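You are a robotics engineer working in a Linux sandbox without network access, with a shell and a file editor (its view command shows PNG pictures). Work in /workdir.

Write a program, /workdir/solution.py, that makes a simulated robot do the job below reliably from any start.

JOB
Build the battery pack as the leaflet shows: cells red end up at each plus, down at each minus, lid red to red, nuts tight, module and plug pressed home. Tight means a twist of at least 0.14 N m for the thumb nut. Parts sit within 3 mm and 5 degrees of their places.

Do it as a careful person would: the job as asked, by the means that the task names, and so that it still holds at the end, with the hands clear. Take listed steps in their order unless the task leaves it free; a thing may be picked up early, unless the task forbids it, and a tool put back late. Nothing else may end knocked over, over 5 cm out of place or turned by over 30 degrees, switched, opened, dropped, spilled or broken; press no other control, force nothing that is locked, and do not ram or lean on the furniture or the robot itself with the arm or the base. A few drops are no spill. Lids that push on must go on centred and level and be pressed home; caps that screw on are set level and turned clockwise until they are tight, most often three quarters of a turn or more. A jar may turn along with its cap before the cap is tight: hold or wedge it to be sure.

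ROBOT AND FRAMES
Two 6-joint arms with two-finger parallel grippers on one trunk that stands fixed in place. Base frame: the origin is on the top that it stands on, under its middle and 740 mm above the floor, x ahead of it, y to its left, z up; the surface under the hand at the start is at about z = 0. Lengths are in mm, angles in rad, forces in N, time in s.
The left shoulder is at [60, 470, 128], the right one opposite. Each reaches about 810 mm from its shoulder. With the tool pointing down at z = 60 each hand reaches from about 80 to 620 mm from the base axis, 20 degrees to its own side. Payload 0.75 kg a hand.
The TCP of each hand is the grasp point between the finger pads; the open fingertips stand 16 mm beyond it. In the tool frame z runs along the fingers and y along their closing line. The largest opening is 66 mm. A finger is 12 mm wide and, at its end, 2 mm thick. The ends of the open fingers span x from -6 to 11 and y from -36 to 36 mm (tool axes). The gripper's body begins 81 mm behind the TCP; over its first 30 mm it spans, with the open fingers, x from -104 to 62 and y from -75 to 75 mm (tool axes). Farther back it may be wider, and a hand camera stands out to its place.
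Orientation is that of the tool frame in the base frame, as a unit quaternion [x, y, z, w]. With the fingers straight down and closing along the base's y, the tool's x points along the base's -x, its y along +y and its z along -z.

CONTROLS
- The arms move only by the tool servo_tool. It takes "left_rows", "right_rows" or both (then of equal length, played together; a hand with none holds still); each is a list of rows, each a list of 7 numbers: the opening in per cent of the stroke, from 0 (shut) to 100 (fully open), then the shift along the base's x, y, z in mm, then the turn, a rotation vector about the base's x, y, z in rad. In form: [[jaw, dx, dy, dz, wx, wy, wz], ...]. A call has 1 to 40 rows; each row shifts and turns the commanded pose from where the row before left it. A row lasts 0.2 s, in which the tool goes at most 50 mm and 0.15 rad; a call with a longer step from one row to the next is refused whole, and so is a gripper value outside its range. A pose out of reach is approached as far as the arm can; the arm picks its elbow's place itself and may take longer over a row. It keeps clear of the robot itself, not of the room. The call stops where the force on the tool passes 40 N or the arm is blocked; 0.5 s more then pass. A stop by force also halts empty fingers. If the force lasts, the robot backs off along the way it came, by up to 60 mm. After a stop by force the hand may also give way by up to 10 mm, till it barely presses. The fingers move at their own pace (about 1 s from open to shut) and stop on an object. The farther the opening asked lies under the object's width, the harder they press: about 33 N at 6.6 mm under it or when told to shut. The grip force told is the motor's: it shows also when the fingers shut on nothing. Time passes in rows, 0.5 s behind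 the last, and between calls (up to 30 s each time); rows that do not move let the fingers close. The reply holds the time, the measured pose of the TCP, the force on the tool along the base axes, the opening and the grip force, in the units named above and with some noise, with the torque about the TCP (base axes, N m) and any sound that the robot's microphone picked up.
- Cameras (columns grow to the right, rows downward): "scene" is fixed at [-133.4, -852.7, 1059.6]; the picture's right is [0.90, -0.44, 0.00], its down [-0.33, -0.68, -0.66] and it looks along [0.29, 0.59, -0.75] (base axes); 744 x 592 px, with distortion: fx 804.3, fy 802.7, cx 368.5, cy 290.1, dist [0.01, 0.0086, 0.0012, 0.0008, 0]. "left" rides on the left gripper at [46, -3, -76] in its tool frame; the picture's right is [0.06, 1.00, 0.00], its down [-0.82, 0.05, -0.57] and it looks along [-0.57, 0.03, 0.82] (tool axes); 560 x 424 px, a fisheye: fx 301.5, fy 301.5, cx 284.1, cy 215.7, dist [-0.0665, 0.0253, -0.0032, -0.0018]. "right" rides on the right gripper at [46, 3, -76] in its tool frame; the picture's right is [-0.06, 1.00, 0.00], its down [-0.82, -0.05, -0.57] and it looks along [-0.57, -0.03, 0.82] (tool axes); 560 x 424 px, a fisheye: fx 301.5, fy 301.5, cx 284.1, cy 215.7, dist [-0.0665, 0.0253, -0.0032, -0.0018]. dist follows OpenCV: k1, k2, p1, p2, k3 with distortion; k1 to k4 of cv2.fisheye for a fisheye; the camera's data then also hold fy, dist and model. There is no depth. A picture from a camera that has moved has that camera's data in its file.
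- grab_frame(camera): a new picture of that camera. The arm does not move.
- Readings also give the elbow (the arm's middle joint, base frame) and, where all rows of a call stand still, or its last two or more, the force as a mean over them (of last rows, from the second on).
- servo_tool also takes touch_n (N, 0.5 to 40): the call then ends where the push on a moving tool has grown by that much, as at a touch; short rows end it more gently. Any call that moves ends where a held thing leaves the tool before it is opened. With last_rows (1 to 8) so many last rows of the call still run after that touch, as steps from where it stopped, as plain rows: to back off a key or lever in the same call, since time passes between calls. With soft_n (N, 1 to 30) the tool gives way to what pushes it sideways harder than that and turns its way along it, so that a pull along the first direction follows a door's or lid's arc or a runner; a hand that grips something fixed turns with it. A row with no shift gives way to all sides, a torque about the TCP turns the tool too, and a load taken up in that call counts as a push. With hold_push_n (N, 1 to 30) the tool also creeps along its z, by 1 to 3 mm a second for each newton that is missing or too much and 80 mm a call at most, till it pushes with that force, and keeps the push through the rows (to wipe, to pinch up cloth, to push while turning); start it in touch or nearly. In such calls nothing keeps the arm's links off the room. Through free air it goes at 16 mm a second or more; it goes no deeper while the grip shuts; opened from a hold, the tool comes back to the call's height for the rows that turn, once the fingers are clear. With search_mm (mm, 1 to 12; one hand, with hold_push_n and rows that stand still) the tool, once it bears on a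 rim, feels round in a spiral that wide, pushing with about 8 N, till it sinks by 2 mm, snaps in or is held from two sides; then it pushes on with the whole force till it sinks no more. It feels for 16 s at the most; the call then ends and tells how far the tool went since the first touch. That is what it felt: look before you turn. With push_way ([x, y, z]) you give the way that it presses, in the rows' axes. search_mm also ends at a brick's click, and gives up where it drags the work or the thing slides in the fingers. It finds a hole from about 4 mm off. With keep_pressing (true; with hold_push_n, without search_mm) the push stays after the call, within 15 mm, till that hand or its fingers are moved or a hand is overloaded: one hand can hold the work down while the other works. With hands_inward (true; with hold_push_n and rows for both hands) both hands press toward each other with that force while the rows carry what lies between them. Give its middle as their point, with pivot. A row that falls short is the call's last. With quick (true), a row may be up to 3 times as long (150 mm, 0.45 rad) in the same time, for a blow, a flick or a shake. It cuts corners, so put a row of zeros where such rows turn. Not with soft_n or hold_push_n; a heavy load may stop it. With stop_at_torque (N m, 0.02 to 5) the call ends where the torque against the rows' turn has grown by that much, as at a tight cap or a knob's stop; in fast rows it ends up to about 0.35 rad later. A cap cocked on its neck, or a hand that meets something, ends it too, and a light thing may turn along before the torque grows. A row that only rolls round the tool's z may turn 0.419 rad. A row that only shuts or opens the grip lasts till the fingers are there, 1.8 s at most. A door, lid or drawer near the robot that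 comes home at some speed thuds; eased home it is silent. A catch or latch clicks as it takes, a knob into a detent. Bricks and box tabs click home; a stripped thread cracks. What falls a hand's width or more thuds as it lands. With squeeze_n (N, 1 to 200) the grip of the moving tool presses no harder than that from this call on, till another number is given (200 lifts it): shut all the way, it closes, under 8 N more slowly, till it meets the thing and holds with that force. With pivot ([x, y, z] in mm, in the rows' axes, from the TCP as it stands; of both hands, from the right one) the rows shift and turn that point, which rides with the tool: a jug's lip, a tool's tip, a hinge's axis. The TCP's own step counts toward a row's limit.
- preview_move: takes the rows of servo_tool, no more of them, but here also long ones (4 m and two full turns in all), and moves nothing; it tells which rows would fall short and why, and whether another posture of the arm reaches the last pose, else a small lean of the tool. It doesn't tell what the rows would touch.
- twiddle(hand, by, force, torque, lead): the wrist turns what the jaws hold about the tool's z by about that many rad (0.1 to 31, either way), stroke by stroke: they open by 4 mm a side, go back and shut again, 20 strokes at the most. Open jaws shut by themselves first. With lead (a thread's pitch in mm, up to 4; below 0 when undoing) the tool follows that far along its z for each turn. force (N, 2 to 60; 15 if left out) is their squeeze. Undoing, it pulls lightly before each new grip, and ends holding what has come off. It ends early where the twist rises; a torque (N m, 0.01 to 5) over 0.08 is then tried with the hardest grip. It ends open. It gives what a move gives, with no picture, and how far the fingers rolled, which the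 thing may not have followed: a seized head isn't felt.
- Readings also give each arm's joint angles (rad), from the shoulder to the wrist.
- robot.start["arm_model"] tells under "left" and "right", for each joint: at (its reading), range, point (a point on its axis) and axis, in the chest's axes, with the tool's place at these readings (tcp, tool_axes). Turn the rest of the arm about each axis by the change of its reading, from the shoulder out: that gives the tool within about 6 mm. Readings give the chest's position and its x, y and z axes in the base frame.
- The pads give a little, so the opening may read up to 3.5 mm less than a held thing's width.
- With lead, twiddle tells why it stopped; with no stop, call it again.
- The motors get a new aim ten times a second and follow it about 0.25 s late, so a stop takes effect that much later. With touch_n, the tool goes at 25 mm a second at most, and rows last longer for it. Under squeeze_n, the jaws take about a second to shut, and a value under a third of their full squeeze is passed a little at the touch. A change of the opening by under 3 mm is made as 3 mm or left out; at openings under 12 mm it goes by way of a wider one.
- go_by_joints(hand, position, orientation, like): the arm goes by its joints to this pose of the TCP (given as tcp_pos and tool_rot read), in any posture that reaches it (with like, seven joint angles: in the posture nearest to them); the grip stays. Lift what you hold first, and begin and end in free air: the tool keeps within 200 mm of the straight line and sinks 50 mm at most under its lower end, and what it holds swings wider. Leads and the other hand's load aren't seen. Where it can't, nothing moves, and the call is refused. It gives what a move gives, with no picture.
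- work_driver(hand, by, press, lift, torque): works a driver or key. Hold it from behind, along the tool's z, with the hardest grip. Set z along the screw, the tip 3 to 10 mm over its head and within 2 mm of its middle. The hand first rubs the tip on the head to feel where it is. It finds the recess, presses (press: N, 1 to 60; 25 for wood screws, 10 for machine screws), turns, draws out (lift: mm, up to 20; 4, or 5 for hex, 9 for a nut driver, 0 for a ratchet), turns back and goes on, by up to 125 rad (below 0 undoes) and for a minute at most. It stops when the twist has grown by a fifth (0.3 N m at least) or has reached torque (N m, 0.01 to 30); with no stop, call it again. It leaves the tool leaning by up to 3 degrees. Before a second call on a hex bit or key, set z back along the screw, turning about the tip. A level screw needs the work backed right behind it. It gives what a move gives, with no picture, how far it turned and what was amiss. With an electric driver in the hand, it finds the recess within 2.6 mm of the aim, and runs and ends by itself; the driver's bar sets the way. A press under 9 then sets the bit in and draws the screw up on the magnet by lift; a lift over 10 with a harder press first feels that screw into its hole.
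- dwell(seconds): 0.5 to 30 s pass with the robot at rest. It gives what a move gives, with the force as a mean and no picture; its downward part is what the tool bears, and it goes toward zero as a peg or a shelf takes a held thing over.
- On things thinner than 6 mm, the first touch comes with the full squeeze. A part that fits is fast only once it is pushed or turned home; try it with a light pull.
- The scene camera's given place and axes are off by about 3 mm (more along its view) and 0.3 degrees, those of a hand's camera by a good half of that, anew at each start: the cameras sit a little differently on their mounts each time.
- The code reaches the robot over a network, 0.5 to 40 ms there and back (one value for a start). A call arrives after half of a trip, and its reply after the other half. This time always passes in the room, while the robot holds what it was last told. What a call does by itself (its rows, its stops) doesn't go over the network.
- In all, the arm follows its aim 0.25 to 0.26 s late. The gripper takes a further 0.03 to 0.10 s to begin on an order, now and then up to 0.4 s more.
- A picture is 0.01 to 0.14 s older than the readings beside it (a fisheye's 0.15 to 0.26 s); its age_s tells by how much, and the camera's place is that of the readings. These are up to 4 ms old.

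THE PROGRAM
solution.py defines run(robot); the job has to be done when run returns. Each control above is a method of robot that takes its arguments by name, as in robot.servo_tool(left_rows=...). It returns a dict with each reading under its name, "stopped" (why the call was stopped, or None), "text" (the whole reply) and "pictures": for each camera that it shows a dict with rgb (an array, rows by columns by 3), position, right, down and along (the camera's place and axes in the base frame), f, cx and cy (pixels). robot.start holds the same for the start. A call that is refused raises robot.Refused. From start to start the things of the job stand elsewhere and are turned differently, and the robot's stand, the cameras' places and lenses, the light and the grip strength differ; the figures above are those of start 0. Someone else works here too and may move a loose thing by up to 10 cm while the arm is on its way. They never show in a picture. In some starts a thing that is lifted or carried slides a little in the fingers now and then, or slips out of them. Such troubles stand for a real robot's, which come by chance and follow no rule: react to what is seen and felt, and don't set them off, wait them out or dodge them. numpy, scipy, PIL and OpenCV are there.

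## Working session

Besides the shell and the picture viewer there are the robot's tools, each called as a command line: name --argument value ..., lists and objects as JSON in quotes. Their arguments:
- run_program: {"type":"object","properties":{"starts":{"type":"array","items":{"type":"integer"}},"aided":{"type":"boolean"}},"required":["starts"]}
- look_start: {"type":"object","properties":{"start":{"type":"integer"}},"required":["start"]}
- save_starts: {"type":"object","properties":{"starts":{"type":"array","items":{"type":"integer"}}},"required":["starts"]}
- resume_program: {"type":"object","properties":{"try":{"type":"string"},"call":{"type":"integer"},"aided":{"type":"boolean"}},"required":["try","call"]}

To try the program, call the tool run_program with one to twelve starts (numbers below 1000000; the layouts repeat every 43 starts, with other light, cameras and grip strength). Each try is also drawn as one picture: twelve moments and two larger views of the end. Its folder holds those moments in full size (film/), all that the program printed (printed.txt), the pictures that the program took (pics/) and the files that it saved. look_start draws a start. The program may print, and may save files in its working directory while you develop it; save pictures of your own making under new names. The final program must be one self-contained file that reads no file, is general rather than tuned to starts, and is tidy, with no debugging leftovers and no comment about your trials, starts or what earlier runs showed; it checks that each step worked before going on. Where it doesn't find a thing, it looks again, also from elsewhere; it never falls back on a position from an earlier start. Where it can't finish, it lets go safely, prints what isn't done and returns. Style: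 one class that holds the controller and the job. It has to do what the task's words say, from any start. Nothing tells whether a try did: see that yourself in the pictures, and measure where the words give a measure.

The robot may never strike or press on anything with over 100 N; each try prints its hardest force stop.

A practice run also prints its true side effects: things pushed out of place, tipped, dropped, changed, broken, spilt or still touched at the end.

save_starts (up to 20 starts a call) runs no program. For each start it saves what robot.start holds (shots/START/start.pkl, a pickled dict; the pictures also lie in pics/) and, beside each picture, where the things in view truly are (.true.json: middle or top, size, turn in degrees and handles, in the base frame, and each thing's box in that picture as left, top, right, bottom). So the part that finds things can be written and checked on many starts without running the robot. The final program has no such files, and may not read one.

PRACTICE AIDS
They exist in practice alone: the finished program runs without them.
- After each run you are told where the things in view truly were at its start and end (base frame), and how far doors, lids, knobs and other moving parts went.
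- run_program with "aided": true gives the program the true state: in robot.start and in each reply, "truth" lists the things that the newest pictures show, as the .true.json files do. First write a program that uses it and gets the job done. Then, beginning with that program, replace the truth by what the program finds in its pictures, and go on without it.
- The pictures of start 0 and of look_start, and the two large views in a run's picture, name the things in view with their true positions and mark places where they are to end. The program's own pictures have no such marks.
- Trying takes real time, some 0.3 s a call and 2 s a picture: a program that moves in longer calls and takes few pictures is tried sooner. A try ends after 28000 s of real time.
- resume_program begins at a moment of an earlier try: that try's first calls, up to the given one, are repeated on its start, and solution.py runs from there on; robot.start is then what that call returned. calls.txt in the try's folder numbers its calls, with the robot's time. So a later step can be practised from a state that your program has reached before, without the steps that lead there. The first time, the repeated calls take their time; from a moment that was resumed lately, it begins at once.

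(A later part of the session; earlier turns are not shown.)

```bash
cd /workdir/dev; cat src/40_arm* src/45_grasps* src/50_state*
```

```text
# ---------------------------------------------------------------- the arms

SHOULDERS = dict(left=np.array([60, 470, 128.1]), right=np.array([60, -470, 128.1]))
JOINT_AXES = (Z, Y, Y, Z, Y, Z)
LINKS = np.array([[0, 0, 0], [59.55, 0, 300], [0, 0, 200], [0, 0, 100], [0, 0, 104.7], [0, 0, 95]])
UPPER_ARM, FOREARM, HAND = length(LINKS[1]), 300.0, 199.7
ELBOW_OFFSET = np.arctan2(LINKS[1, 0], LINKS[1, 2])
JOINT_LOW, JOINT_HIGH = np.array([[-2.7, -1.5, 0.52, -1.9, 0.3, -2.98], [2.7, 1.17, 2.9, 1.9, 2.14, 2.98]])
PLAY = np.array([5.5, 10, 6, 1.5, 2, 3]) * 1e-3
MASSES = [(1, (20, 0, 190), 0.8), (2, (0, 0, 180), 1.2), (5, (0, 0, -20), 0.9)]
SOFTNESS = np.array([0, 18, 23, 0, 0, 0]) * 1e-6
COMPLIANCE = np.array([2.6, 2.8, 3.2, 12, 15, 12]) * 1e-6
STROKE = 66.1


def chain(joints):
    """The frames of the six joints and of the tool, from the shoulder."""
    frames, end = [], np.eye(4)
    for axis, angle, link in zip(JOINT_AXES, joints, LINKS):
        frames.append(end @ spin(axis, angle))
        end = frames[-1] @ pose(link)
    return frames + [end]


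def solve_joints(tools):
    """Joint angles, elbow up, for tool poses given from the shoulder; out of reach the elbow comes out straight."""
    axes = tools[..., :3, :3]
    wrist = tools[..., :3, 3] - HAND * axes[..., 2]
    swing, out = np.arctan2(wrist[..., 1], wrist[..., 0]), length(wrist[..., :2])
    bend = np.arccos(((length(wrist) ** 2 - UPPER_ARM ** 2 - FOREARM ** 2) / (2 * UPPER_ARM * FOREARM)).clip(-1, 1))
    lean = np.arctan2(out, wrist[..., 2]) - np.arctan2(FOREARM * np.sin(bend), UPPER_ARM + FOREARM * np.cos(bend))
    forearm = Rotation.from_euler("ZY", np.stack([swing, lean + bend], -1).reshape(-1, 2)).as_matrix()
    rest = np.swapaxes(forearm.reshape(axes.shape), -1, -2) @ axes
    return np.stack([swing, lean - ELBOW_OFFSET, bend + ELBOW_OFFSET, np.arctan2(rest[..., 1, 2], rest[..., 0, 2]),
                     np.arccos(rest[..., 2, 2].clip(-1, 1)), np.arctan2(rest[..., 2, 1], -rest[..., 2, 0])], -1)


def droop(joints):
    """How far each joint must be led against the arm's weight."""
    frames = chain(joints)
    masses = [(apply(frames[i], place), mass) for i, place, mass in MASSES]
    return SOFTNESS * [sum(mass * np.cross(at - frames[j][:3, 3], Z) for at, mass in masses[max(0, min(j - 1, 2)):])
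                       @ frames[j][:3, :3] @ JOINT_AXES[j] for j in range(6)]


def ramp(distance, speed):
    """The share of a move that is done after each row, starting and ending gently."""
    return (1 - np.cos(np.linspace(0, np.pi, 3 + int(np.ceil(8 * distance / speed))))) / 2


def finger_balls():
    balls = []
    for z in (14.5, 12, 9, 5.5, 1.5, -3, -8.5, -15, -23, -32, -43, -56):
        back, front = -0.36 * (16 - z), 9.7 + 0.21 * (16 - z)
        inner, outer = 0.1 * (16 - z), min(2.7 + 0.4 * (16 - z), 28)
        radius = (outer - inner) / 2
        balls += [(x, inner + radius, z, radius) for x in np.linspace(back + radius * 0.8, front - radius * 0.8, 4)]
    return np.array(balls)


FINGER_BALLS = finger_balls()
BODY_BALLS = np.array([(x, y, -97, 22) for x in (-20, 10, 40) for y in (-54, -27, 0, 27, 54)]
                      + [(x, y, z, 24) for x, z in ((-50, -110), (-82, -105), (-85, -135)) for y in (-12, 12)]
                      + [(0, 0, z, 45) for z in (-130, -165, -200, -215)], float)


def hand_balls(opening):
    """Balls that fill the gripper, in the tool's frame: x, y, z and radius."""
    finger = FINGER_BALLS + [0, opening / 2, 0, 0]
    return np.concatenate([finger, finger * [1, -1, 1, 1], BODY_BALLS])


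def part_balls(shape):
    """Balls that roughly fill a part."""
    size = shape.high - shape.low
    radius = size.min() / 2
    lines = [np.linspace(low + radius, high - radius, 1 + int(np.ceil((high - low) / radius - 2.1)))
             for low, high in zip(shape.low, shape.high)]
    centres = np.stack(np.meshgrid(*lines), -1).reshape(-1, 3)
    return np.c_[centres, np.full(len(centres), radius)]


TRUNK = [(make_shape([disc(ANY, 0, 0, 49, (0, 45)), disc(ANY, 0, 0, 42, (45, 105))]), np.eye(4)),
         (make_shape([disc(ANY, 0, 0, 28, (0, 560))]), pose((0, 0, 85), turn(-0.38 * Y)))]
ARM_FOOT = make_shape([disc(ANY, 0, 0, 115, (0, 14)), disc(ANY, 0, 0, 75, (14, 170)),
                       box(ANY, (-215, 0), span(110), (0, 55))])
TRUNK += [(ARM_FOOT, pose(shoulder * (X + Y))) for shoulder in SHOULDERS.values()]
PARKED = np.array([0, -0.35, 1.9, 0, 1.59, 0])


# ---------------------------------------------------------------- grasps

def make_seat(parent, local, entry, hover):
    """A part's place in its parent (the table is None), and the heights above it at which it enters and is clear."""
    return Record(parent=parent, local=local, entry=entry, hover=hover, turned=0.0)


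def make_grasp(centre, approach, closing, width, depth, cost, ahead=4.0):
    """The tool's pose in a part's frame that has the part's centre of grip so far ahead of and beyond the TCP."""
    axes = np.column_stack([np.cross(closing, approach), closing, approach])
    return Record(tool=pose(centre - axes @ (ahead, 0, depth), axes), width=width, opening=width + min(12, 0.7 * width),
                  cost=cost, unsteady=(centre[0] / 35) ** 2)


def leaning(closing, degrees):
    return turn(np.radians(degrees) * closing) @ -Z


def fan(centre, closings, width, depth, leans, cost=0.0):
    """Grasps that lean from straight down by these angles about the closing line."""
    return [make_grasp(np.array(centre), leaning(closing, lean), closing, width, depth,
                       cost + 0.3 * (min(abs(lean), 180 - abs(lean)) / 45) ** 2) for closing in closings for lean in leans]


def flipped(grasps):
    return [Record(**{**vars(grasp), "tool": spin(Y, np.pi) @ grasp.tool}) for grasp in grasps]


def bar_grasps(closings):
    return [grasp for x in (0, 22, -22, 44, -44, 66, -66)
            for grasp in fan((x, 0, 6.5), closings, 30, 11, (0, 15, -15, 30, -30), (x / 90) ** 2)]


CELL_GRASPS = (fan((0, 0, 18), [Y], 18, 3, (0, 12, -12, 24, -24, 36, -36))
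               + fan((0, 0, 19), [Y], 18, 11, (35, -35, 45, -45, 55, -55), 0.5)
               + [make_grasp(0 * Z, X, Y, 18, 10, 0.2)])
GRASPS = dict(
    cell=CELL_GRASPS + flipped(CELL_GRASPS),
    spacer=bar_grasps([Y]), lid=bar_grasps([Y, -Y]),
    nut=fan((0, 0, 11.5), [Y], 20.2, 10.5, (0, 15, -15, 30, -30, 45, -45)),
    module=fan((0, 0, 14.5), [Y, -Y], 12.5, 12, [0]) + fan((0, 0, 15), [Y, -Y], 12.5, 13.3, (15, -15, 30, -30), 0.1)
    + [Record(**{**vars(grasp), "unsteady": np.inf}) for grasp in fan((0, 0, 8.7), [X, -X], 46, 12, (20, -20, 35, -35), 0.5)],
    plug=fan((0, 0, 15.5), [X, -X], 18.6, 13.5, [0, *np.outer((35, 45, 55, 72, 90, 108, 125), (1, -1)).ravel()]))
TURNING_GRASP = make_grasp(11.5 * Z, -Z, Y, 20.2, 10.5, 0, 0)
# The turns after which a part is as before.
EQUALS = {kind: np.array([spin(Z, 2 * np.pi * i / count) for i in range(count)])
          for kind, count in dict(cell=24, nut=24, spacer=2, plug=2, lid=1, module=1).items()}
# How a part can be left lying on the table.
RESTS = dict(cell=[pose(9 * Z, turn(np.pi / 2 * Y))], plug=[pose((0, 16, 5.7), turn(np.pi / 2 * X)), np.eye(4)],
             **{kind: [np.eye(4)] for kind in ("cradle", "stand", "spacer", "lid", "nut", "module")})



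# ---------------------------------------------------------------- the controller and the job

KINDS = ["cradle", "stand", *["cell"] * 6, "spacer", "lid", "nut", "nut", "module", "plug"]
# Spread of an arm's errors: joint offsets, shift and turn of its foot, and what is left at the tool in any posture.
ARM_SPREAD = np.array([0.02, 0.008, 0.008, 0.05, 0.025, 0.03, 4, 4, 3, 0.007, 0.007, 0.003,
                       0.5, 0.5, 0.5, 0.004, 0.004, 0.002])
CAMERA_SPREAD = np.array([3, 3, 6, 0.006, 0.006, 0.006])
# The angle by which a nut surely runs free, and the twists (N m) at which it is snug, tight and amply tight.
RUN_DOWN, SNUG, TIGHT, AMPLE = 34.0, 0.09, 0.15, 0.2
ASIDE = [(0, 0), (1.3, 0), (-1.3, 0), (0, 1.3), (0, -1.3), (2.6, 0), (-2.6, 0)]


def make_steps(cradle, lid):
    """The leaflet's steps in their order: a kind of part goes into a seat, or the nut in a seat is tightened."""
    def step(name, kind, parent, local, entry, hover):
        return Record(name=name, kind=kind, seat=make_seat(parent, local, entry, hover), tight=None)

    def tightening(name, nut):
        return Record(name=name, kind="nut", seat=nut.seat, tight=False)

    first, second = (step(f"set on thumb nut {i + 1}", "nut", cradle, pose((x, 0, 90.3)), 1.0, 32)
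                     for i, x in enumerate(STUDS))
    return [*[step(f"put a cell into socket {i + 1}", "cell", cradle,
                   pose((SOCKETS[i], 0, CELL_IN_CRADLE)) @ spin(X, np.pi * i), 12.7, 75) for i in (0, 2, 4, 1, 3, 5)],
            step("put on the spacer", "spacer", cradle, pose(POST_TOP * Z), 28.3, 55),
            step("put on the lid", "lid", cradle, pose((CELL_IN_CRADLE + CELL_HALF) * Z), 15.5, 45),
            first, tightening("tighten thumb nut 1", first), second, tightening("tighten thumb nut 2", second),
            step("press in the module", "module", lid, pose((MODULE_X, 0, 11.2)), 7.8, 38),
            step("press in the plug", "plug", lid, pose((PLUG_X, 0, 11.2)), 7.8, 38)]


class Setback(Exception):
    """A step did not go as meant; the job takes stock and tries again."""


class NoWay(Setback):
    """An arm has no clear way to a pose."""


class Impasse(Exception):
    """The job can't be finished."""


class PackBuilder:
    def __init__(self, robot):
        self.robot, self.random = robot, np.random.default_rng(0)
        self.hands = [self.make_hand(name, slice(18 * i, 18 * i + 18)) for i, name in enumerate(SHOULDERS)]
        self.scene_camera = Record(name="scene", slot=slice(36, 42), parent=None, mount=np.eye(4),
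                                   local=camera_pose(robot.start["pictures"]["scene"]))
        self.parts = [Record(kind=kind, shape=SHAPES[kind], slot=slice(42 + 6 * i, 48 + 6 * i), parent=None, local=None,
                             seat=None, match=None, hint=None, ghost=[], rough=True, tried=[])
                      for i, kind in enumerate(KINDS)]
        self.cradle, self.stand, self.lid = (self.parts[KINDS.index(kind)] for kind in ("cradle", "stand", "lid"))
        self.covariance = np.diag(np.r_[ARM_SPREAD, ARM_SPREAD, CAMERA_SPREAD, np.zeros(6 * len(KINDS))] ** 2)
        self.fixtures, self.steps, self.snaps = list(TRUNK), make_steps(self.cradle, self.lid), 0

    def make_hand(self, name, slot):
        start, shoulder = self.robot.start, SHOULDERS[name]
        picture, opening = start["pictures"][name], start[name + "_grip_width"]
        tool = pose(start[name + "_tcp_pos"], Rotation.from_quat(start[name + "_tool_rot"]).as_matrix())
        joints, given = solve_joints(pose(-shoulder) @ tool), inverse(tool) @ camera_pose(picture)
        view = make_view(picture, given, opening)
        return Record(name=name, shoulder=shoulder, slot=slot, error=np.zeros(18), given_mount=given,
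                      mount=measure_mount(view, given, opening), sight=Record(lens=view.lens, free=view.free), joints=joints,
                      command=joints, bias=np.zeros(6), play=PLAY, way=np.zeros(6), opening=opening,
                      jaw=100.0, held=None, leg=None, angles=start[name + "_joint angles"], force=0 * Z, torque=0 * Z)

    # ------------------------------------------------------------ where things are

    def lineage(self, part):
        """A part and the parts that bear it, from the lowest up."""
        return [*self.lineage(part.parent), part] if part in self.parts else []

    def known(self, kind=None):
        return [part for part in self.parts
                if kind in (None, part.kind) and all(link.local is not None for link in self.lineage(part))]

    @staticmethod
    def foot(hand):
        return pose(hand.shoulder, np.eye(3)) @ twist(hand.error[6:12])

    def tool_at(self, hand, joints):
        """Where the tool truly is at these readings of the joints."""
        return self.foot(hand) @ chain(joints + hand.error[:6])[-1] @ twist(hand.error[12:])

    def joints_for(self, hand, tools):
        return solve_joints(inverse(self.foot(hand)) @ tools @ inverse(twist(hand.error[12:]))) - hand.error[:6]

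    def where(self, thing):
        if thing in self.hands:
            return self.tool_at(thing, thing.joints)
        return np.eye(4) if thing is None else self.where(thing.parent) @ thing.local

    def motion(self, thing):
        """How each entry of the filter's state shifts and turns a hand or a part, in the base frame."""
        if thing is None:
            return np.zeros((6, len(self.covariance)))
        if thing in self.hands:
            result, foot = self.motion(None), self.foot(thing)
            axes = [adjoint(foot @ frame)[:, 3:] @ axis for frame, axis in zip(chain(thing.joints), JOINT_AXES)]
            result[:, thing.slot] = np.column_stack([*axes, adjoint(foot), adjoint(self.where(thing))])
        else:
            result = self.motion(thing.parent)
            result[:, thing.slot] = adjoint(self.where(thing))
        return result

    def link(self, hand, part):
        """How each entry of the state moves a part against a hand's camera, in the part's frame."""
        return adjoint(inverse(self.where(part))) @ (self.motion(part) - self.motion(hand))

    def loosen(self, part, shift, yaw, rise=0.0, tilt=0.0):
        """Allows that a part has moved by about so much: along the table, about the upright, up, and out of level."""
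        axes = np.kron(np.eye(2), self.where(part)[:3, :3])
        spread = axes.T @ np.diag([shift, shift, rise, tilt, tilt, yaw]) ** 2 @ axes
        if part.kind in ("cell", "nut"):
            spread[5] = spread[:, 5] = 0
        self.covariance[part.slot, part.slot] += spread

    def assign(self, part, parent, where, spread, seat=None):
        """Takes a part to be at this pose, on or in the parent (the table is None), whatever was known before."""
        part.local, part.parent, part.seat, part.ghost = inverse(self.where(parent)) @ where, parent, seat, []
        self.covariance[part.slot] = self.covariance[:, part.slot] = 0
        self.loosen(part, *spread)

    def correct(self, change):
        for hand in self.hands:
            hand.error = hand.error + change[hand.slot]
        for thing in (self.scene_camera, *self.known()):
            thing.local = thing.local @ twist(change[thing.slot])

    def snapshot(self):
        return self.covariance.copy(), [(thing, dict(vars(thing))) for thing in (*self.hands, *self.parts, self.scene_camera)]

    def restore(self, snapshot):
        self.covariance = snapshot[0].copy()
        for thing, fields in snapshot[1]:
            vars(thing).update(fields)

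    def set_joints(self, hand, joints):
        """Takes new readings; what is left of the arm's error fades as its posture changes."""
        keep, rest = np.exp(-length(joints - hand.joints) / 0.7), slice(hand.slot.start + 12, hand.slot.stop)
        self.covariance[rest] *= keep
        self.covariance[:, rest] *= keep
        self.covariance[rest, rest] += np.diag((1 - keep ** 2) * ARM_SPREAD[12:] ** 2)
        hand.error[12:] *= keep
        hand.joints = joints

    def scene(self, ignore=()):
        return [(part.shape, self.where(part)) for part in self.known() if part not in ignore] + self.fixtures

    # ------------------------------------------------------------ looking

    def picture(self, hand):
        picture = self.robot.grab_frame(camera=hand.name)["pictures"][hand.name]
        if hand is self.scene_camera:
            view = make_view(picture)
        else:
            self.set_joints(hand, solve_joints(pose(-hand.shoulder) @ camera_pose(picture) @ inverse(hand.given_mount)))
            view = make_view(picture, hand.mount, hand.opening)
        view.hand, view.camera = hand, self.where(hand) @ hand.mount
        return view

    def look(self, hand):
        view = self.picture(hand)
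        for part in self.known():
            self.loosen(part, 0.05, 0.0005)
        self.refine(view)
        return view

    def edges_in(self, view, parts):
        scene, known = self.scene(), self.known()
        edges = {part: visible_edges(view, scene, known.index(part)) for part in parts}
        return {part: found for part, found in edges.items() if len(found.point) >= 8}

    def refine(self, view):
        """Fits arm and parts to a picture, and notes for each part what share of its edges was found there."""
        def change_by(step):
            change[:] += step
            self.correct(step)
            view.camera = self.where(view.hand) @ view.hand.mount

        change, (values, vectors) = np.zeros(len(self.covariance)), np.linalg.eigh(self.covariance)
        change_by(0 * change)
        for part in self.parts:
            part.match = None
        parts = [part for part in self.known() if length(self.where(part)[:3, 3] - view.camera[:3, 3]) < 2.3 * view.lens.f[0]]
        root = vectors * np.sqrt(values.clip(0))
        edges = self.edges_in(view, parts)
        for group in [parts, *[[part] for part in parts]]:
            for scale in (1.0, 0.3):
                step, rest = self.search(view, {part: edges[part] for part in group if part in edges}, scale * root)
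                if step is None:
                    break
                change_by(step)
                edges = {part: found for part, found in edges.items() if part not in group}
                edges.update(self.edges_in(view, group))
                searched = rest / scale
            if group is parts and (step is not None or scale < 1):
                root = searched
        covariance = self.covariance
        for reach in (4, 2, 2):
            step, covariance = self.settle(view, edges, change, reach)
            change_by(step)
            if reach == 4:
                edges = self.edges_in(view, parts)
            else:
                edges = {part: found for part, found in edges.items() if part.match > 0.25}
        self.covariance = (covariance + covariance.T) / 2

    def search(self, view, edges, root):
        """A wide search along the changes that move these edges most; gives the change and the spread that is left."""
        if not edges:
            return None, root
        for part, found in edges.items():
            place_edges(view, found, self.where(part))
        effect = np.concatenate([found.slope @ self.link(view.hand, part) for part, found in edges.items()]) @ root
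        few = slice(None, None, 1 + len(effect) // 400)
        ways, sizes, mixes = np.linalg.svd(effect[few], full_matrices=False)
        count = min(6, (sizes > 0.7 * np.sqrt(len(ways))).sum())
        if not count:
            return None, root
        joined = Record(**{name: np.concatenate([getattr(found, name) for found in edges.values()])[few]
                           for name in ("pixel", "normal", "colours")})
        basis = root @ mixes[:count].T
        mix = search_edges(view, joined, ways[:, :count] * sizes[:count], self.random)
        return basis @ mix, root - basis @ mixes[:count]

    def settle(self, view, edges, change, reach):
        """One robust update of the filter from the edges nearest to where they are expected."""
        measures = [(part, place_edges(view, found, self.where(part)).slope, self.link(view.hand, part),
                     *nearest_edges(view, found, reach)) for part, found in edges.items()]
        step, size = np.zeros(len(change)), len(change)
        for scale in (reach / 2, reach / 3, reach / 4):
            information, pull = np.zeros((size, size)), np.zeros(size)
            for part, slope, link, offset, weight in measures:
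                miss, distance = offset - slope @ (link @ step), length(self.where(part)[:3, 3] - view.camera[:3, 3])
                part.match = np.mean((abs(miss) < max(1, 0.45 * view.lens.f[0] / distance)) & (weight > 0.1))
                weighted, flaw = slope.T * (2 * weight / (1 + (miss / scale) ** 2)), 0.05 + 0.0008 * distance
                flaws = np.repeat([flaw, flaw / part.shape.radius], 3) ** 2
                weighted = link.T @ np.linalg.solve(np.eye(6) + weighted @ slope * flaws, weighted)
                information, pull = information + weighted @ slope @ link, pull + weighted @ offset
            covariance = np.linalg.solve(np.eye(size) + self.covariance @ information, self.covariance)
            step = covariance @ (pull + information @ change) - change
        return step, covariance

    def seen(self, view, part):
        """Whether a fitted picture shows a part where it is thought to be; None if too little of it is in sight."""
        fit, area = agreement(view, self.scene(), self.known().index(part))
        size = part.shape.radius * view.lens.f[0] / length(self.where(part)[:3, 3] - view.camera[:3, 3])
        if part.match is None or area < 200:
            return None
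        if part.match > 0.25 and fit > 0.33:
            return True
        return False if area > 0.06 * size ** 2 and (fit < 0.5 or part.parent is None) else None
```

```bash
cd /workdir/dev; cat src/55_motion* src/60_plan*
```

```text
    # ------------------------------------------------------------ moving

    def call(self, control, **arguments):
        reply = getattr(self.robot, control)(**arguments)
        self.snaps += any(line.startswith("heard") and "snap" in line for line in reply["text"].splitlines())
        for hand in self.hands:
            axes = Rotation.from_quat(reply[hand.name + "_tool_rot"]).as_matrix()
            joints = solve_joints(pose(reply[hand.name + "_tcp_pos"] - hand.shoulder, axes))
            if length(joints - hand.joints) > 0.004 or hand.name in str(arguments):
                self.set_joints(hand, joints)
            hand.opening, hand.angles = reply[hand.name + "_grip_width"], reply[hand.name + "_joint angles"]
            hand.force, hand.torque = (np.array(reply[hand.name + name]) for name in ("_force", "_torque"))
        return reply

    @staticmethod
    def lose_command(hand):
        """After a stop, the arm's commanded pose is known only roughly."""
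        hand.command, hand.bias, hand.way = hand.joints + droop(hand.joints), np.zeros(6), np.zeros(6)

    def get_in_step(self, hand):
        """In free air, commands the arm to where it is, so that the commanded pose is known again."""
        self.lose_command(hand)
        tool = pose(hand.shoulder) @ chain(hand.command)[-1]
        with suppress(self.robot.Refused):
            self.call("go_by_joints", hand=hand.name, position=tool[:3, 3].tolist(), like=list(hand.angles),
                      orientation=Rotation.from_matrix(tool[:3, :3]).as_quat().tolist())

    def send(self, hand, aims, **options):
        """Commands these joint angles, one a row."""
        for first in range(0, len(aims), 40):
            batch = aims[first:first + 40]
            tools = np.array([chain(joints)[-1] for joints in (hand.command, *batch)])
            turns = Rotation.from_matrix(tools[1:, :3, :3] @ tools[:-1, :3, :3].transpose(0, 2, 1)).as_rotvec()
            rows = np.c_[np.full(len(batch), hand.jaw), np.diff(tools[:, :3, 3], axis=0), turns]
            reply = self.call("servo_tool", **{hand.name + "_rows": rows.tolist()}, **options)
            hand.command = batch[-1]
            if reply["stopped"]:
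                self.lose_command(hand)
                raise Setback(f"the {hand.name} arm was stopped: {reply['stopped']}")
        return reply

    def learn_play(self, hand, before, way):
        """In free air a joint that has moved trails its command by all its play, any other by no more than that."""
        slack = hand.command - hand.joints - droop(hand.joints) - hand.bias
        moved = (abs(hand.joints - before) > 0.002) & (way != 0)
        turned = moved & (way == -hand.way)
        hand.play = (hand.play + 0.1 * turned * (slack * way - hand.play)).clip(0.4 * PLAY, 2.5 * PLAY)
        hand.bias = hand.bias + slack - np.where(moved, way * hand.play, slack.clip(-hand.play, hand.play))
        hand.way = np.where(moved, way, hand.way)
        if length((chain(hand.joints + hand.bias)[-1] - chain(hand.joints)[-1])[:3, 3]) > 24:
            self.lose_command(hand)
            raise Setback(f"the {hand.name} arm falls short of its aim")

    def drive(self, hand, path, speed=180.0, free=True):
        """Takes the joints along a path, leading each by its play."""
        before, points = hand.joints, np.array([hand.joints, *path])
        points = np.concatenate([points[:1], *[np.linspace(a, b, 2 + int(length(b - a) / 0.05))[1:]
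                                               for a, b in zip(points, points[1:])]])
        tools = np.array([chain(joints)[-1] for joints in points])
        cost = np.maximum.reduce([length(np.diff(tools[:, :3, 3], axis=0)), 330 * abs(np.diff(points, axis=0)).max(1),
                                  330 * length(np.diff(tools[:, :3, :3], axis=0).reshape(-1, 9)) / np.sqrt(2)])
        done = np.r_[0, np.cumsum(cost + 1e-9)]
        stops = np.column_stack([np.interp(ramp(done[-1], speed) * done[-1], done, column) for column in points.T])
        ways = np.sign(np.gradient(stops, axis=0)) * (np.ptp(stops, axis=0) > 0.001)
        aims = [stop + droop(stop) + hand.bias + hand.play * way for stop, way in zip(stops, ways)]
        self.send(hand, np.array([*aims, aims[-1]]))
        if free:
            self.learn_play(hand, before, ways[-1])

    def glide(self, hand, tool, speed=60.0, free=True):
        """Moves the tool along a straight line."""
        start = self.where(hand)
        way = untwist(inverse(start) @ tool)
        shares = np.linspace(0, 1, 2 + int(length(way[:3]) / 10))[1:]
        path = self.joints_for(hand, np.array([start @ twist(way * share) for share in shares]))
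        if (path < JOINT_LOW - 0.2).any() or (abs(path) > 3.04).any():
            raise Setback(f"out of the {hand.name} arm's reach")
        self.drive(hand, path, speed, free)

    def nudge(self, hand, point, place, speed=25.0, free=True):
        """Brings a point of the tool to a place by a pure shift of the command, which is finer than its turns."""
        before, now = hand.joints, apply(self.where(hand), point)
        tool, shift = chain(hand.command)[-1], (place - now) @ self.foot(hand)[:3, :3]
        aim, *beside = solve_joints(np.array([pose(shift + step) @ tool for step in (0 * X, X, Y, Z)]))
        centre = aim - droop(before + aim - hand.command) - hand.bias - before
        effect = np.array([apply(self.tool_at(hand, before + (aim - hand.command) / 2 + step), point)
                           for step in 1e-3 * np.r_[np.zeros((1, 6)), np.eye(6)]])
        effect, extra = 1e3 * (effect[1:] - effect[0]), np.zeros(3)
        slack = hand.command - before - droop(before) - hand.bias
        high, low = (hand.play * np.where(side * slack > 0, 1, 0.7) for side in (1, -1))
        for spread in (5, 2, 0.8, 0.3, 0.1):
            tries = extra + spread * self.random.standard_normal((1500, 3))
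            pull = centre + tries @ (beside - aim)
            miss = (now + (pull - pull.clip(-low, high)) @ effect - place) * [1, 1, 0.5]
            extra = tries[((miss ** 2).sum(1) + 0.002 * (tries ** 2).sum(1)).argmin()]
        aims = solve_joints(np.array([pose(share * shift + min(1, 2 * share) * extra) @ tool
                                      for share in (*ramp(length(shift), speed)[1:], 1)]))
        self.send(hand, aims)
        if free:
            self.learn_play(hand, before, np.sign(hand.joints - before))

    def set_jaw(self, hand, opening, **options):
        hand.jaw = float(np.clip(100 * opening / STROKE, 0, 100))
        self.send(hand, np.array([hand.command] * 2), **options)

    def pushing(self, hand, joints, point, force):
        """The command with which the arm stays in this posture while a point of the tool pushes straight down."""
        lever = adjoint(pose(-apply(self.where(hand), point))) @ self.motion(hand)[:, hand.slot][:, :6]
        lead = -force * lever[2] * COMPLIANCE
        return joints + droop(joints) + hand.bias + lead + lead.clip(-hand.play, hand.play)

    # ------------------------------------------------------------ keeping clear

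    def arm_balls(self, hand, joints):
        """Balls that fill an arm's two long links, in the base frame."""
        frames = [self.foot(hand) @ frame for frame in chain(joints + hand.error[:6])]
        centres = np.concatenate([np.linspace(frames[a][:3, 3], frames[b][:3, 3], 7)[1:] for a, b in ((1, 2), (2, 4))])
        return np.c_[centres, np.repeat([55, 42], 6)][3:]

    def clearance(self, hand, centres, radii, ignore=()):
        """For each set of balls, its least gap to the parts, the fixtures and the other arm (not to the table)."""
        least = np.full(len(centres), 60.0)
        for shape, where in self.scene(ignore) + [thing for part in self.parts if part not in ignore for thing in part.ghost]:
            local = apply(inverse(where), centres)
            near = length(np.maximum(abs(local - shape.middle) - (shape.high - shape.middle), 0)) - radii < least[:, None]
            gap = np.full(near.shape, np.inf)
            gap[near] = gaps(shape, local[near])
            least = np.minimum(least, (gap - radii).min(1))
        if hand:
            other = self.hands[hand is self.hands[0]]
            for ball in [*self.arm_balls(other, other.joints), np.r_[apply(self.where(other), (0, 0, -90)), 125]]:
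                least = np.minimum(least, (length(centres - ball[:3]) - radii).min(1) - ball[3])
        return least

    def carried_balls(self, hand):
        balls = hand_balls(hand.opening)
        if hand.held:
            load = part_balls(hand.held.shape)
            balls = np.r_[balls, np.c_[apply(hand.held.local, load[:, :3]), load[:, 3]]]
        return balls

    def room(self, hand, tools):
        """The gap that hand and load have at each of these poses; none at all if the pose is out of reach."""
        joints, balls = self.joints_for(hand, tools), self.carried_balls(hand)
        gap = self.clearance(None, np.array([apply(tool, balls[:, :3]) for tool in tools]), balls[:, 3], [hand.held])
        return np.where(((joints > JOINT_LOW) & (joints < JOINT_HIGH)).all(1), gap, -np.inf)

    def passable(self, hand, path, gain=0.1):
        """Whether the arm keeps its distance along a path: from what it has at the ends, it must gain so much a mm."""
        points = np.array([hand.joints, *path])
        if ((points[1:-1] < JOINT_LOW) | (points[1:-1] > JOINT_HIGH)).any():
            return False
        points = np.concatenate([np.linspace(a, b, 3 + int(length(b - a) / 0.05)) for a, b in zip(points, points[1:])])
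        balls, tools = self.carried_balls(hand), np.array([self.tool_at(hand, joints) for joints in points])
        links = np.array([self.arm_balls(hand, joints) for joints in points])
        centres = np.concatenate([[apply(tool, balls[:, :3]) for tool in tools], links[..., :3]], 1)
        radii = np.r_[balls[:, 3], links[0, :, 3]]
        gap = np.minimum(self.clearance(hand, centres, radii, [hand.held]), (centres[..., 2] - radii).min(1))
        done = np.r_[0, np.cumsum(length(np.diff(centres[:, :len(balls)], axis=0)).max(1))]
        needed = np.minimum(np.minimum(gap[0] + gain * done, gap[-1] + gain * (done[-1] - done)) - 2, 22)
        return (gap >= needed).all()

    def lifted(self, hand, joints, height, draw_in=0.0):
        """The posture with the same turn of the tool in which hand and load are at least so high, within reach."""
        tool, balls = self.tool_at(hand, joints), self.carried_balls(hand)
        tool = raised(tool, max(0.0, height - (apply(tool, balls[:, :3])[:, 2] - balls[:, 3]).min()))
        wrist = apply(tool, -HAND * Z) - hand.shoulder
        out = length(wrist[:2])
        tool[:2, 3] -= wrist[:2] * (1 - min(max(out - draw_in, 230), np.sqrt(585 ** 2 - wrist[2] ** 2)) / out)
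        return self.joints_for(hand, tool).clip(JOINT_LOW, JOINT_HIGH)

    def route(self, hand, goal):
        """A clear path to a posture; a long one leads high over the table, where something may have been moved to."""
        start = hand.joints
        if length(self.tool_at(hand, goal)[:2, 3] - self.where(hand)[:2, 3]) < 60 and self.passable(hand, [goal]):
            return [goal]
        for gain in (0.1, 0.04):
            for height, draw_in in ((120, 0), (150, 0), (130, 60), (190, 30), (190, 120)):
                path = [self.lifted(hand, start, height, draw_in), self.lifted(hand, goal, height, draw_in), goal]
                if self.passable(hand, path, gain):
                    return path
        for _ in range(60):
            ends = [self.lifted(hand, joints, *self.random.uniform((90, 0), (220, 150))) for joints in (start, goal)]
            middle = (ends[0] + ends[1]) / 2 + self.random.normal(0, [0.4, 0.3, 0.3, 0.3, 0.3, 0.8])
            path = [ends[0], self.lifted(hand, middle.clip(JOINT_LOW, JOINT_HIGH), 130), ends[1], goal]
            if self.passable(hand, path, 0.03):
                return path
        raise NoWay(f"no clear way for the {hand.name} arm")

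    def park(self, hand):
        if length(hand.joints - PARKED) > 0.1:
            self.drive(hand, self.route(hand, PARKED))

    def travel(self, hand, tool):
        self.park(self.hands[hand is self.hands[0]])
        self.drive(hand, self.route(hand, self.joints_for(hand, tool)))

    # ------------------------------------------------------------ choosing grasps

    def grasp_costs(self, part, places, grasps):
        """For each hand, grasp and place of a part, how awkward it is to hold it there, and the best of its equals."""
        equals = EQUALS[part.kind]
        tools = np.array(places)[None, :, None] @ equals @ np.array([grasp.tool for grasp in grasps])[:, None, None]
        level = (abs(tools[..., 2, 1]) < 0.13) & (tools[..., 2, 2] < -0.45)
        costs = np.full((2, *level.shape), np.inf)
        for hand, cost in zip(self.hands, costs):
            if not level.any():
                break
            joints = np.stack([self.joints_for(hand, raised(tools[level], height)) for height in (0, 35)])
            room = np.minimum(joints - JOINT_LOW, JOINT_HIGH - joints).min(0)
            strain = (0.3 * (1 - room / 0.25).clip(0) ** 2).sum(1) + 0.02 * abs(joints[0, :, 5])
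            cost[level] = np.where(room.min(1) > 0, strain + 0.3 * (1 + tools[level][:, 2, 2]), np.inf)
            for grasp, some, tool in zip(grasps, cost, tools):
                within, balls = np.isfinite(some), hand_balls(grasp.opening)
                body = balls[:, 2] < -90
                balls[body, 3] += 6
                centres = balls[:, :3] @ tool[within][:, :3, :3].transpose(0, 2, 1) + tool[within][:, None, :3, 3]
                gap, above = np.zeros(len(centres)), (centres[..., 2] - balls[:, 3]).min(1) > 0.5
                gap[above] = self.clearance(None, centres[above], balls[:, 3], [part])
                foot = (gaps(ARM_FOOT, centres[:, body] - hand.shoulder * (X + Y)) - balls[body, 3]).min(1)
                cramped = 14 * (1 - foot / 39).clip(0) ** 2
                some[within] += np.where(gap > 0.5, grasp.cost + cramped + 1 / gap.clip(0.5), np.inf)
        return costs.min(-1), costs.argmin(-1)

    def resting_seats(self, part):
        """Free places on the table where a part can wait for another grasp or the other hand."""
        count = 1 if part.kind == "nut" else 12
        places = np.array([pose((x, y, 0)) @ spin(Z, 2 * np.pi * (i + self.random.random()) / count) @ rest
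                           for x in range(100, 420, 25) for y in range(-300, 301, 25) for i in range(count)
                           for rest in RESTS[part.kind]])
        balls = part_balls(part.shape)
        centres = balls[:, :3] @ places[:, :3, :3].transpose(0, 2, 1) + places[:, None, :3, 3]
        gap = self.clearance(None, centres, balls[:, 3], [part])
        order = np.argsort(-np.minimum(gap, 30) + abs(places[:, 1, 3]) / 25 + 10 * self.random.random(len(gap)))
        return [make_seat(None, places[i], 0, 30) for i in order[:200] if gap[i] > 12]

    def plan(self, part, goal, relays=True):
        """The first leg of the easiest way to a seat: hand, grasp, the part's equals at both ends, and where it ends."""
        grasps, equals, seats, held = GRASPS[part.kind], EQUALS[part.kind], [goal], part.parent in self.hands
        if held:
            grasps = [*grasps, Record(**{**vars(part.parent.leg.grasp), "tool": inverse(part.local)})]
        for relayed in (False, True)[:1 + relays]:
            seats += self.resting_seats(part) if relayed else []
            places = [self.where(part), *[self.where(seat.parent) @ seat.local for seat in seats]]
            costs, best = self.grasp_costs(part, places, grasps)
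            costs[..., 1] += [grasp.unsteady for grasp in grasps]
            costs[..., 0] += [[max(0, part.tried.count((hand, grasp)) - 1) for grasp in grasps] for hand in self.hands]
            if held:
                costs[..., 0] = np.inf
                costs[self.hands.index(part.parent), -1, 0] = 0
            remaining = np.r_[0, np.full(len(seats) - 1, np.inf)]
            for _ in range(3):
                onward = (costs[..., 1:] + remaining).min(-1, keepdims=True)
                remaining[1:] = (costs[..., 2:] + onward).min((0, 1)) + 1.5
            total = costs[..., :1] + costs[..., 1:] + remaining
            if total.min() < 2.5:
                break
        hand, grasp, seat = np.unravel_index(total.argmin(), total.shape)
        first, last = equals[best[hand, grasp, [0, seat + 1]]]
        return Record(part=part, hand=self.hands[hand], grasp=grasps[grasp], first=first, last=last, seat=seats[seat],
                      cost=total.min())
```

```bash
cd /workdir/dev; cat src/65_find*
```

```text
    # ------------------------------------------------------------ finding the parts

    def lose(self, part):
        """Forgets where a part is; what is built on the cradle stays with it."""
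        if part is self.stand:
            for cell in self.known("cell"):
                if cell.parent is part:
                    self.lose(cell)
        if part.parent not in self.hands:
            part.ghost = [(other.shape, self.where(other)) for other in self.known() if part in self.lineage(other)]
        part.hint, part.local, part.parent, part.seat = self.where(part)[:3, 3], None, None, None

    def spot(self, view, part):
        """Seeks a part that stands on the table by its colours, and corrects the filter with the sighting."""
        load = [other for other in self.parts if part in self.lineage(other)[:-1]]
        riders = [(other.shape, reduce(np.matmul, [link.local for link in self.lineage(other)[1:]])) for other in load]
        if part is self.stand and not load:
            riders = [(SHAPES["cell"], cell_in_stand(hole, False)) for hole in STAND_HOLES]
        maps, found = colour_maps(view, self.scene([part, *load])), []
        for rest in RESTS[part.kind]:
            score, place = detect(view, maps, [(part.shape, rest), *riders], self.random)
            found.append((score, on_table(place) @ rest))
        score, seen = max(found, key=lambda pair: pair[0])
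        if score < (0.68 if riders else 0.8):
            part.hint = seen[:3, 3] if score > 0.6 else part.hint
            return False
        if part.local is None:
            self.assign(part, None, seen, (50, 0.5, 0.05, 0.001))
            part.rough = True
        where = self.where(part)
        ray = where[:3, 3] - view.camera[:3, 3]
        across, blur = np.linalg.svd([ray])[2][1:], 0.7 + 1.5 * length(ray) / view.lens.f[0]
        slope = block_diag(across @ where[:3, :3], where[2, :3]) @ self.link(view.hand, part)
        miss = np.r_[across @ (seen - where)[:3, 3], np.arctan(np.tan(untwist(seen @ inverse(where))[5]))]
        spread = slope @ self.covariance @ slope.T + np.diag([blur, blur, 1.5 * blur / part.shape.radius]) ** 2
        if miss @ np.linalg.solve(spread, miss) > 30:
            return False
        gain = np.linalg.solve(spread, slope @ self.covariance).T
        self.correct(gain @ miss)
        self.covariance = self.covariance - gain @ spread @ gain.T
        view.camera = self.where(view.hand) @ view.hand.mount
        return True

    def discover(self, view):
        """Seeks in a picture the parts whose places aren't known."""
        absent = []
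        for part in self.parts:
            if part.kind == "cell" and part.local is None and self.stand.local is not None and "cell" not in absent:
                self.count_cells(view)
            if part.local is None and part.kind not in absent:
                if not self.find_in_seat(view, part) and not self.spot(view, part):
                    absent.append(part.kind)
        self.refine(view)

    def find_in_seat(self, view, part):
        """Whether a lost part is plainly seen in the seat that is to be filled next; if so it is taken to be there."""
        seat, before = next((step.seat for step in self.undone()[:1] if step.kind == part.kind), None), self.snapshot()
        if part.hint is None or seat is None or seat.parent not in self.known():
            return False
        self.assign(part, seat.parent, self.where(seat.parent) @ seat.local, (0.8, 0.01, 2, 0.02), seat)
        self.refine(view)
        if self.seen(view, part) and agreement(view, self.scene(), self.known().index(part))[0] > 0.6:
            return True
        self.restore(before)
        view.camera = self.where(view.hand) @ view.hand.mount
        return False

    def count_cells(self, view):
        filled = [cell.local[:2, 3] for cell in self.known("cell") if cell.parent is self.stand]
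        holes = [hole for hole in STAND_HOLES if all(length(place - hole) > 10 for place in filled)]
        missing, stand = [part for part in self.parts if part.kind == "cell" and part.local is None], self.where(self.stand)
        for cell, local in zip(missing, read_stand(view, self.scene(), stand, holes, self.random)):
            self.assign(cell, self.stand, stand @ local, (0.4, 0, 0.2, 0.01))

    def overview(self):
        for hand in self.hands:
            self.park(hand)
        return self.picture(self.scene_camera)

    def view_of(self, points, hands=None):
        """A picture from a hand that is brought where it sees these points best."""
        tools = np.array([pose(points.mean(0)) @ spin(Z, yaw) @ spin(Y, np.pi + lean) @ pose(-distance * Z)
                          for yaw in np.arange(16) * np.pi / 8 for lean in (0, 0.35, -0.35, 0.7) for distance in (150, 200)])
        options = []
        for hand in hands or self.hands:
            shown = usable(hand.sight, project(hand.sight.lens, np.array([apply(inverse(tool @ hand.mount), points)
                                                                          for tool in tools])))
            costs = (length(self.joints_for(hand, tools) - hand.joints) / 3 + 8 * (1 + tools[:, 2, 2]) - 6 * shown.mean(1)
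                     + 5 * bool(hand.held) + self.random.random(len(tools)) / 2)
            good = self.room(hand, tools) > 35
            options += [(cost, hand, tool) for cost, tool in zip(costs[good], tools[good])]
        for _, hand, tool in sorted(options, key=lambda option: option[0])[:6]:
            try:
                if not hand.held and hand.jaw < 100:
                    self.set_jaw(hand, STROKE)
                self.travel(hand, tool)
                return self.picture(hand)
            except NoWay:
                continue
        return None

    def outline(self, part):
        return apply(self.where(part), corners_of(part.shape))

    def find_missing(self):
        """Looks from ever more places, first where most of the table is still unexplained, till all parts are found."""
        grid = np.moveaxis(np.mgrid[-60:580:15, -540:541:15, 5:6], 0, -1)[:, :, 0]
        unseen = np.zeros(grid.shape[:2])

        def near(point, reach):
            return np.exp(-(length(grid - point * (X + Y)) / reach) ** 2)

        for attempt in range(24):
            missing = [part for part in self.parts if part.local is None]
            if not missing:
                return
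            if attempt % 12 == 0:
                unseen = (near(250 * X, 450) + 0.2) * (gaps_to(self.fixtures, grid) > 5)
                view = self.overview()
            else:
                worth = unseen * (1 + sum(30 * near(part.hint, 90) for part in missing if part.hint is not None))
                target = grid.reshape(-1, 3)[cv2.GaussianBlur(worth, (0, 0), 2).argmax()]
                unseen *= 1 - 0.9 * near(target, 90)
                view = self.view_of(target + 60 * np.array([X, -X, Y, -Y, 0 * X]))
                if view is None:
                    continue
                self.refine(view)
            self.discover(view)
            bare = cv2.erode(colour_maps(view, self.scene())[TABLE] * view.free, np.ones((5, 5)))
            unseen *= 1 - 0.95 * bare[pixels_of(view, grid)] * (length(grid - view.camera[:3, 3]) < 2.3 * view.lens.f[0])
        raise Impasse("can't find the " + ", ".join(part.kind for part in self.parts if part.local is None))

    def take_stock(self):
        """Clears the view, finds the leaflet and the parts, and calibrates each arm on the large part nearest to it."""
        for hand in self.hands:
            self.get_in_step(hand)
            self.drive(hand, [np.r_[hand.joints[0], PARKED[1:5], hand.joints[5]], PARKED])
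        overview = without_arms(self.overview(), make_view(self.robot.start["pictures"]["scene"]))
        self.find_leaflet(overview)
        self.discover(overview)
        for hand in self.hands:
            large = [part for part in self.known() if part.shape.radius > 60]
            for part in sorted(large, key=lambda part: length(self.where(part)[:3, 3] - hand.shoulder - 200 * X)):
                view = self.view_of(self.outline(part), [hand])
                if view and self.spot(view, part):
                    self.refine(view)
                    self.discover(view)
                    part.rough = False
                    break
        self.find_leaflet(overview)

    def find_leaflet(self, overview):
        overview.camera = self.where(self.scene_camera)
        score, place = detect_leaflet(overview, colour_maps(overview, TRUNK), self.random)
        if score > 0.6:
            self.fixtures = [*TRUNK, (LEAFLET, on_table(place) @ LEAFLET_LEAN)]

    def inspect(self, part):
        """Finds a part anew, in a near picture that shows all of it."""
        view = self.view_of(self.outline(part))
        if view:
            self.lose(part)
            self.refine(view)
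            self.discover(view)
        part.rough = False

    def confirm(self, view, part):
        """Makes sure that a part and what bears it are where they are thought to be."""
        for link in self.lineage(part):
            if self.seen(view, link) is False:
                self.lose(link)
                self.discover(view)
                raise Setback(f"the {link.kind} is not where it was")
```

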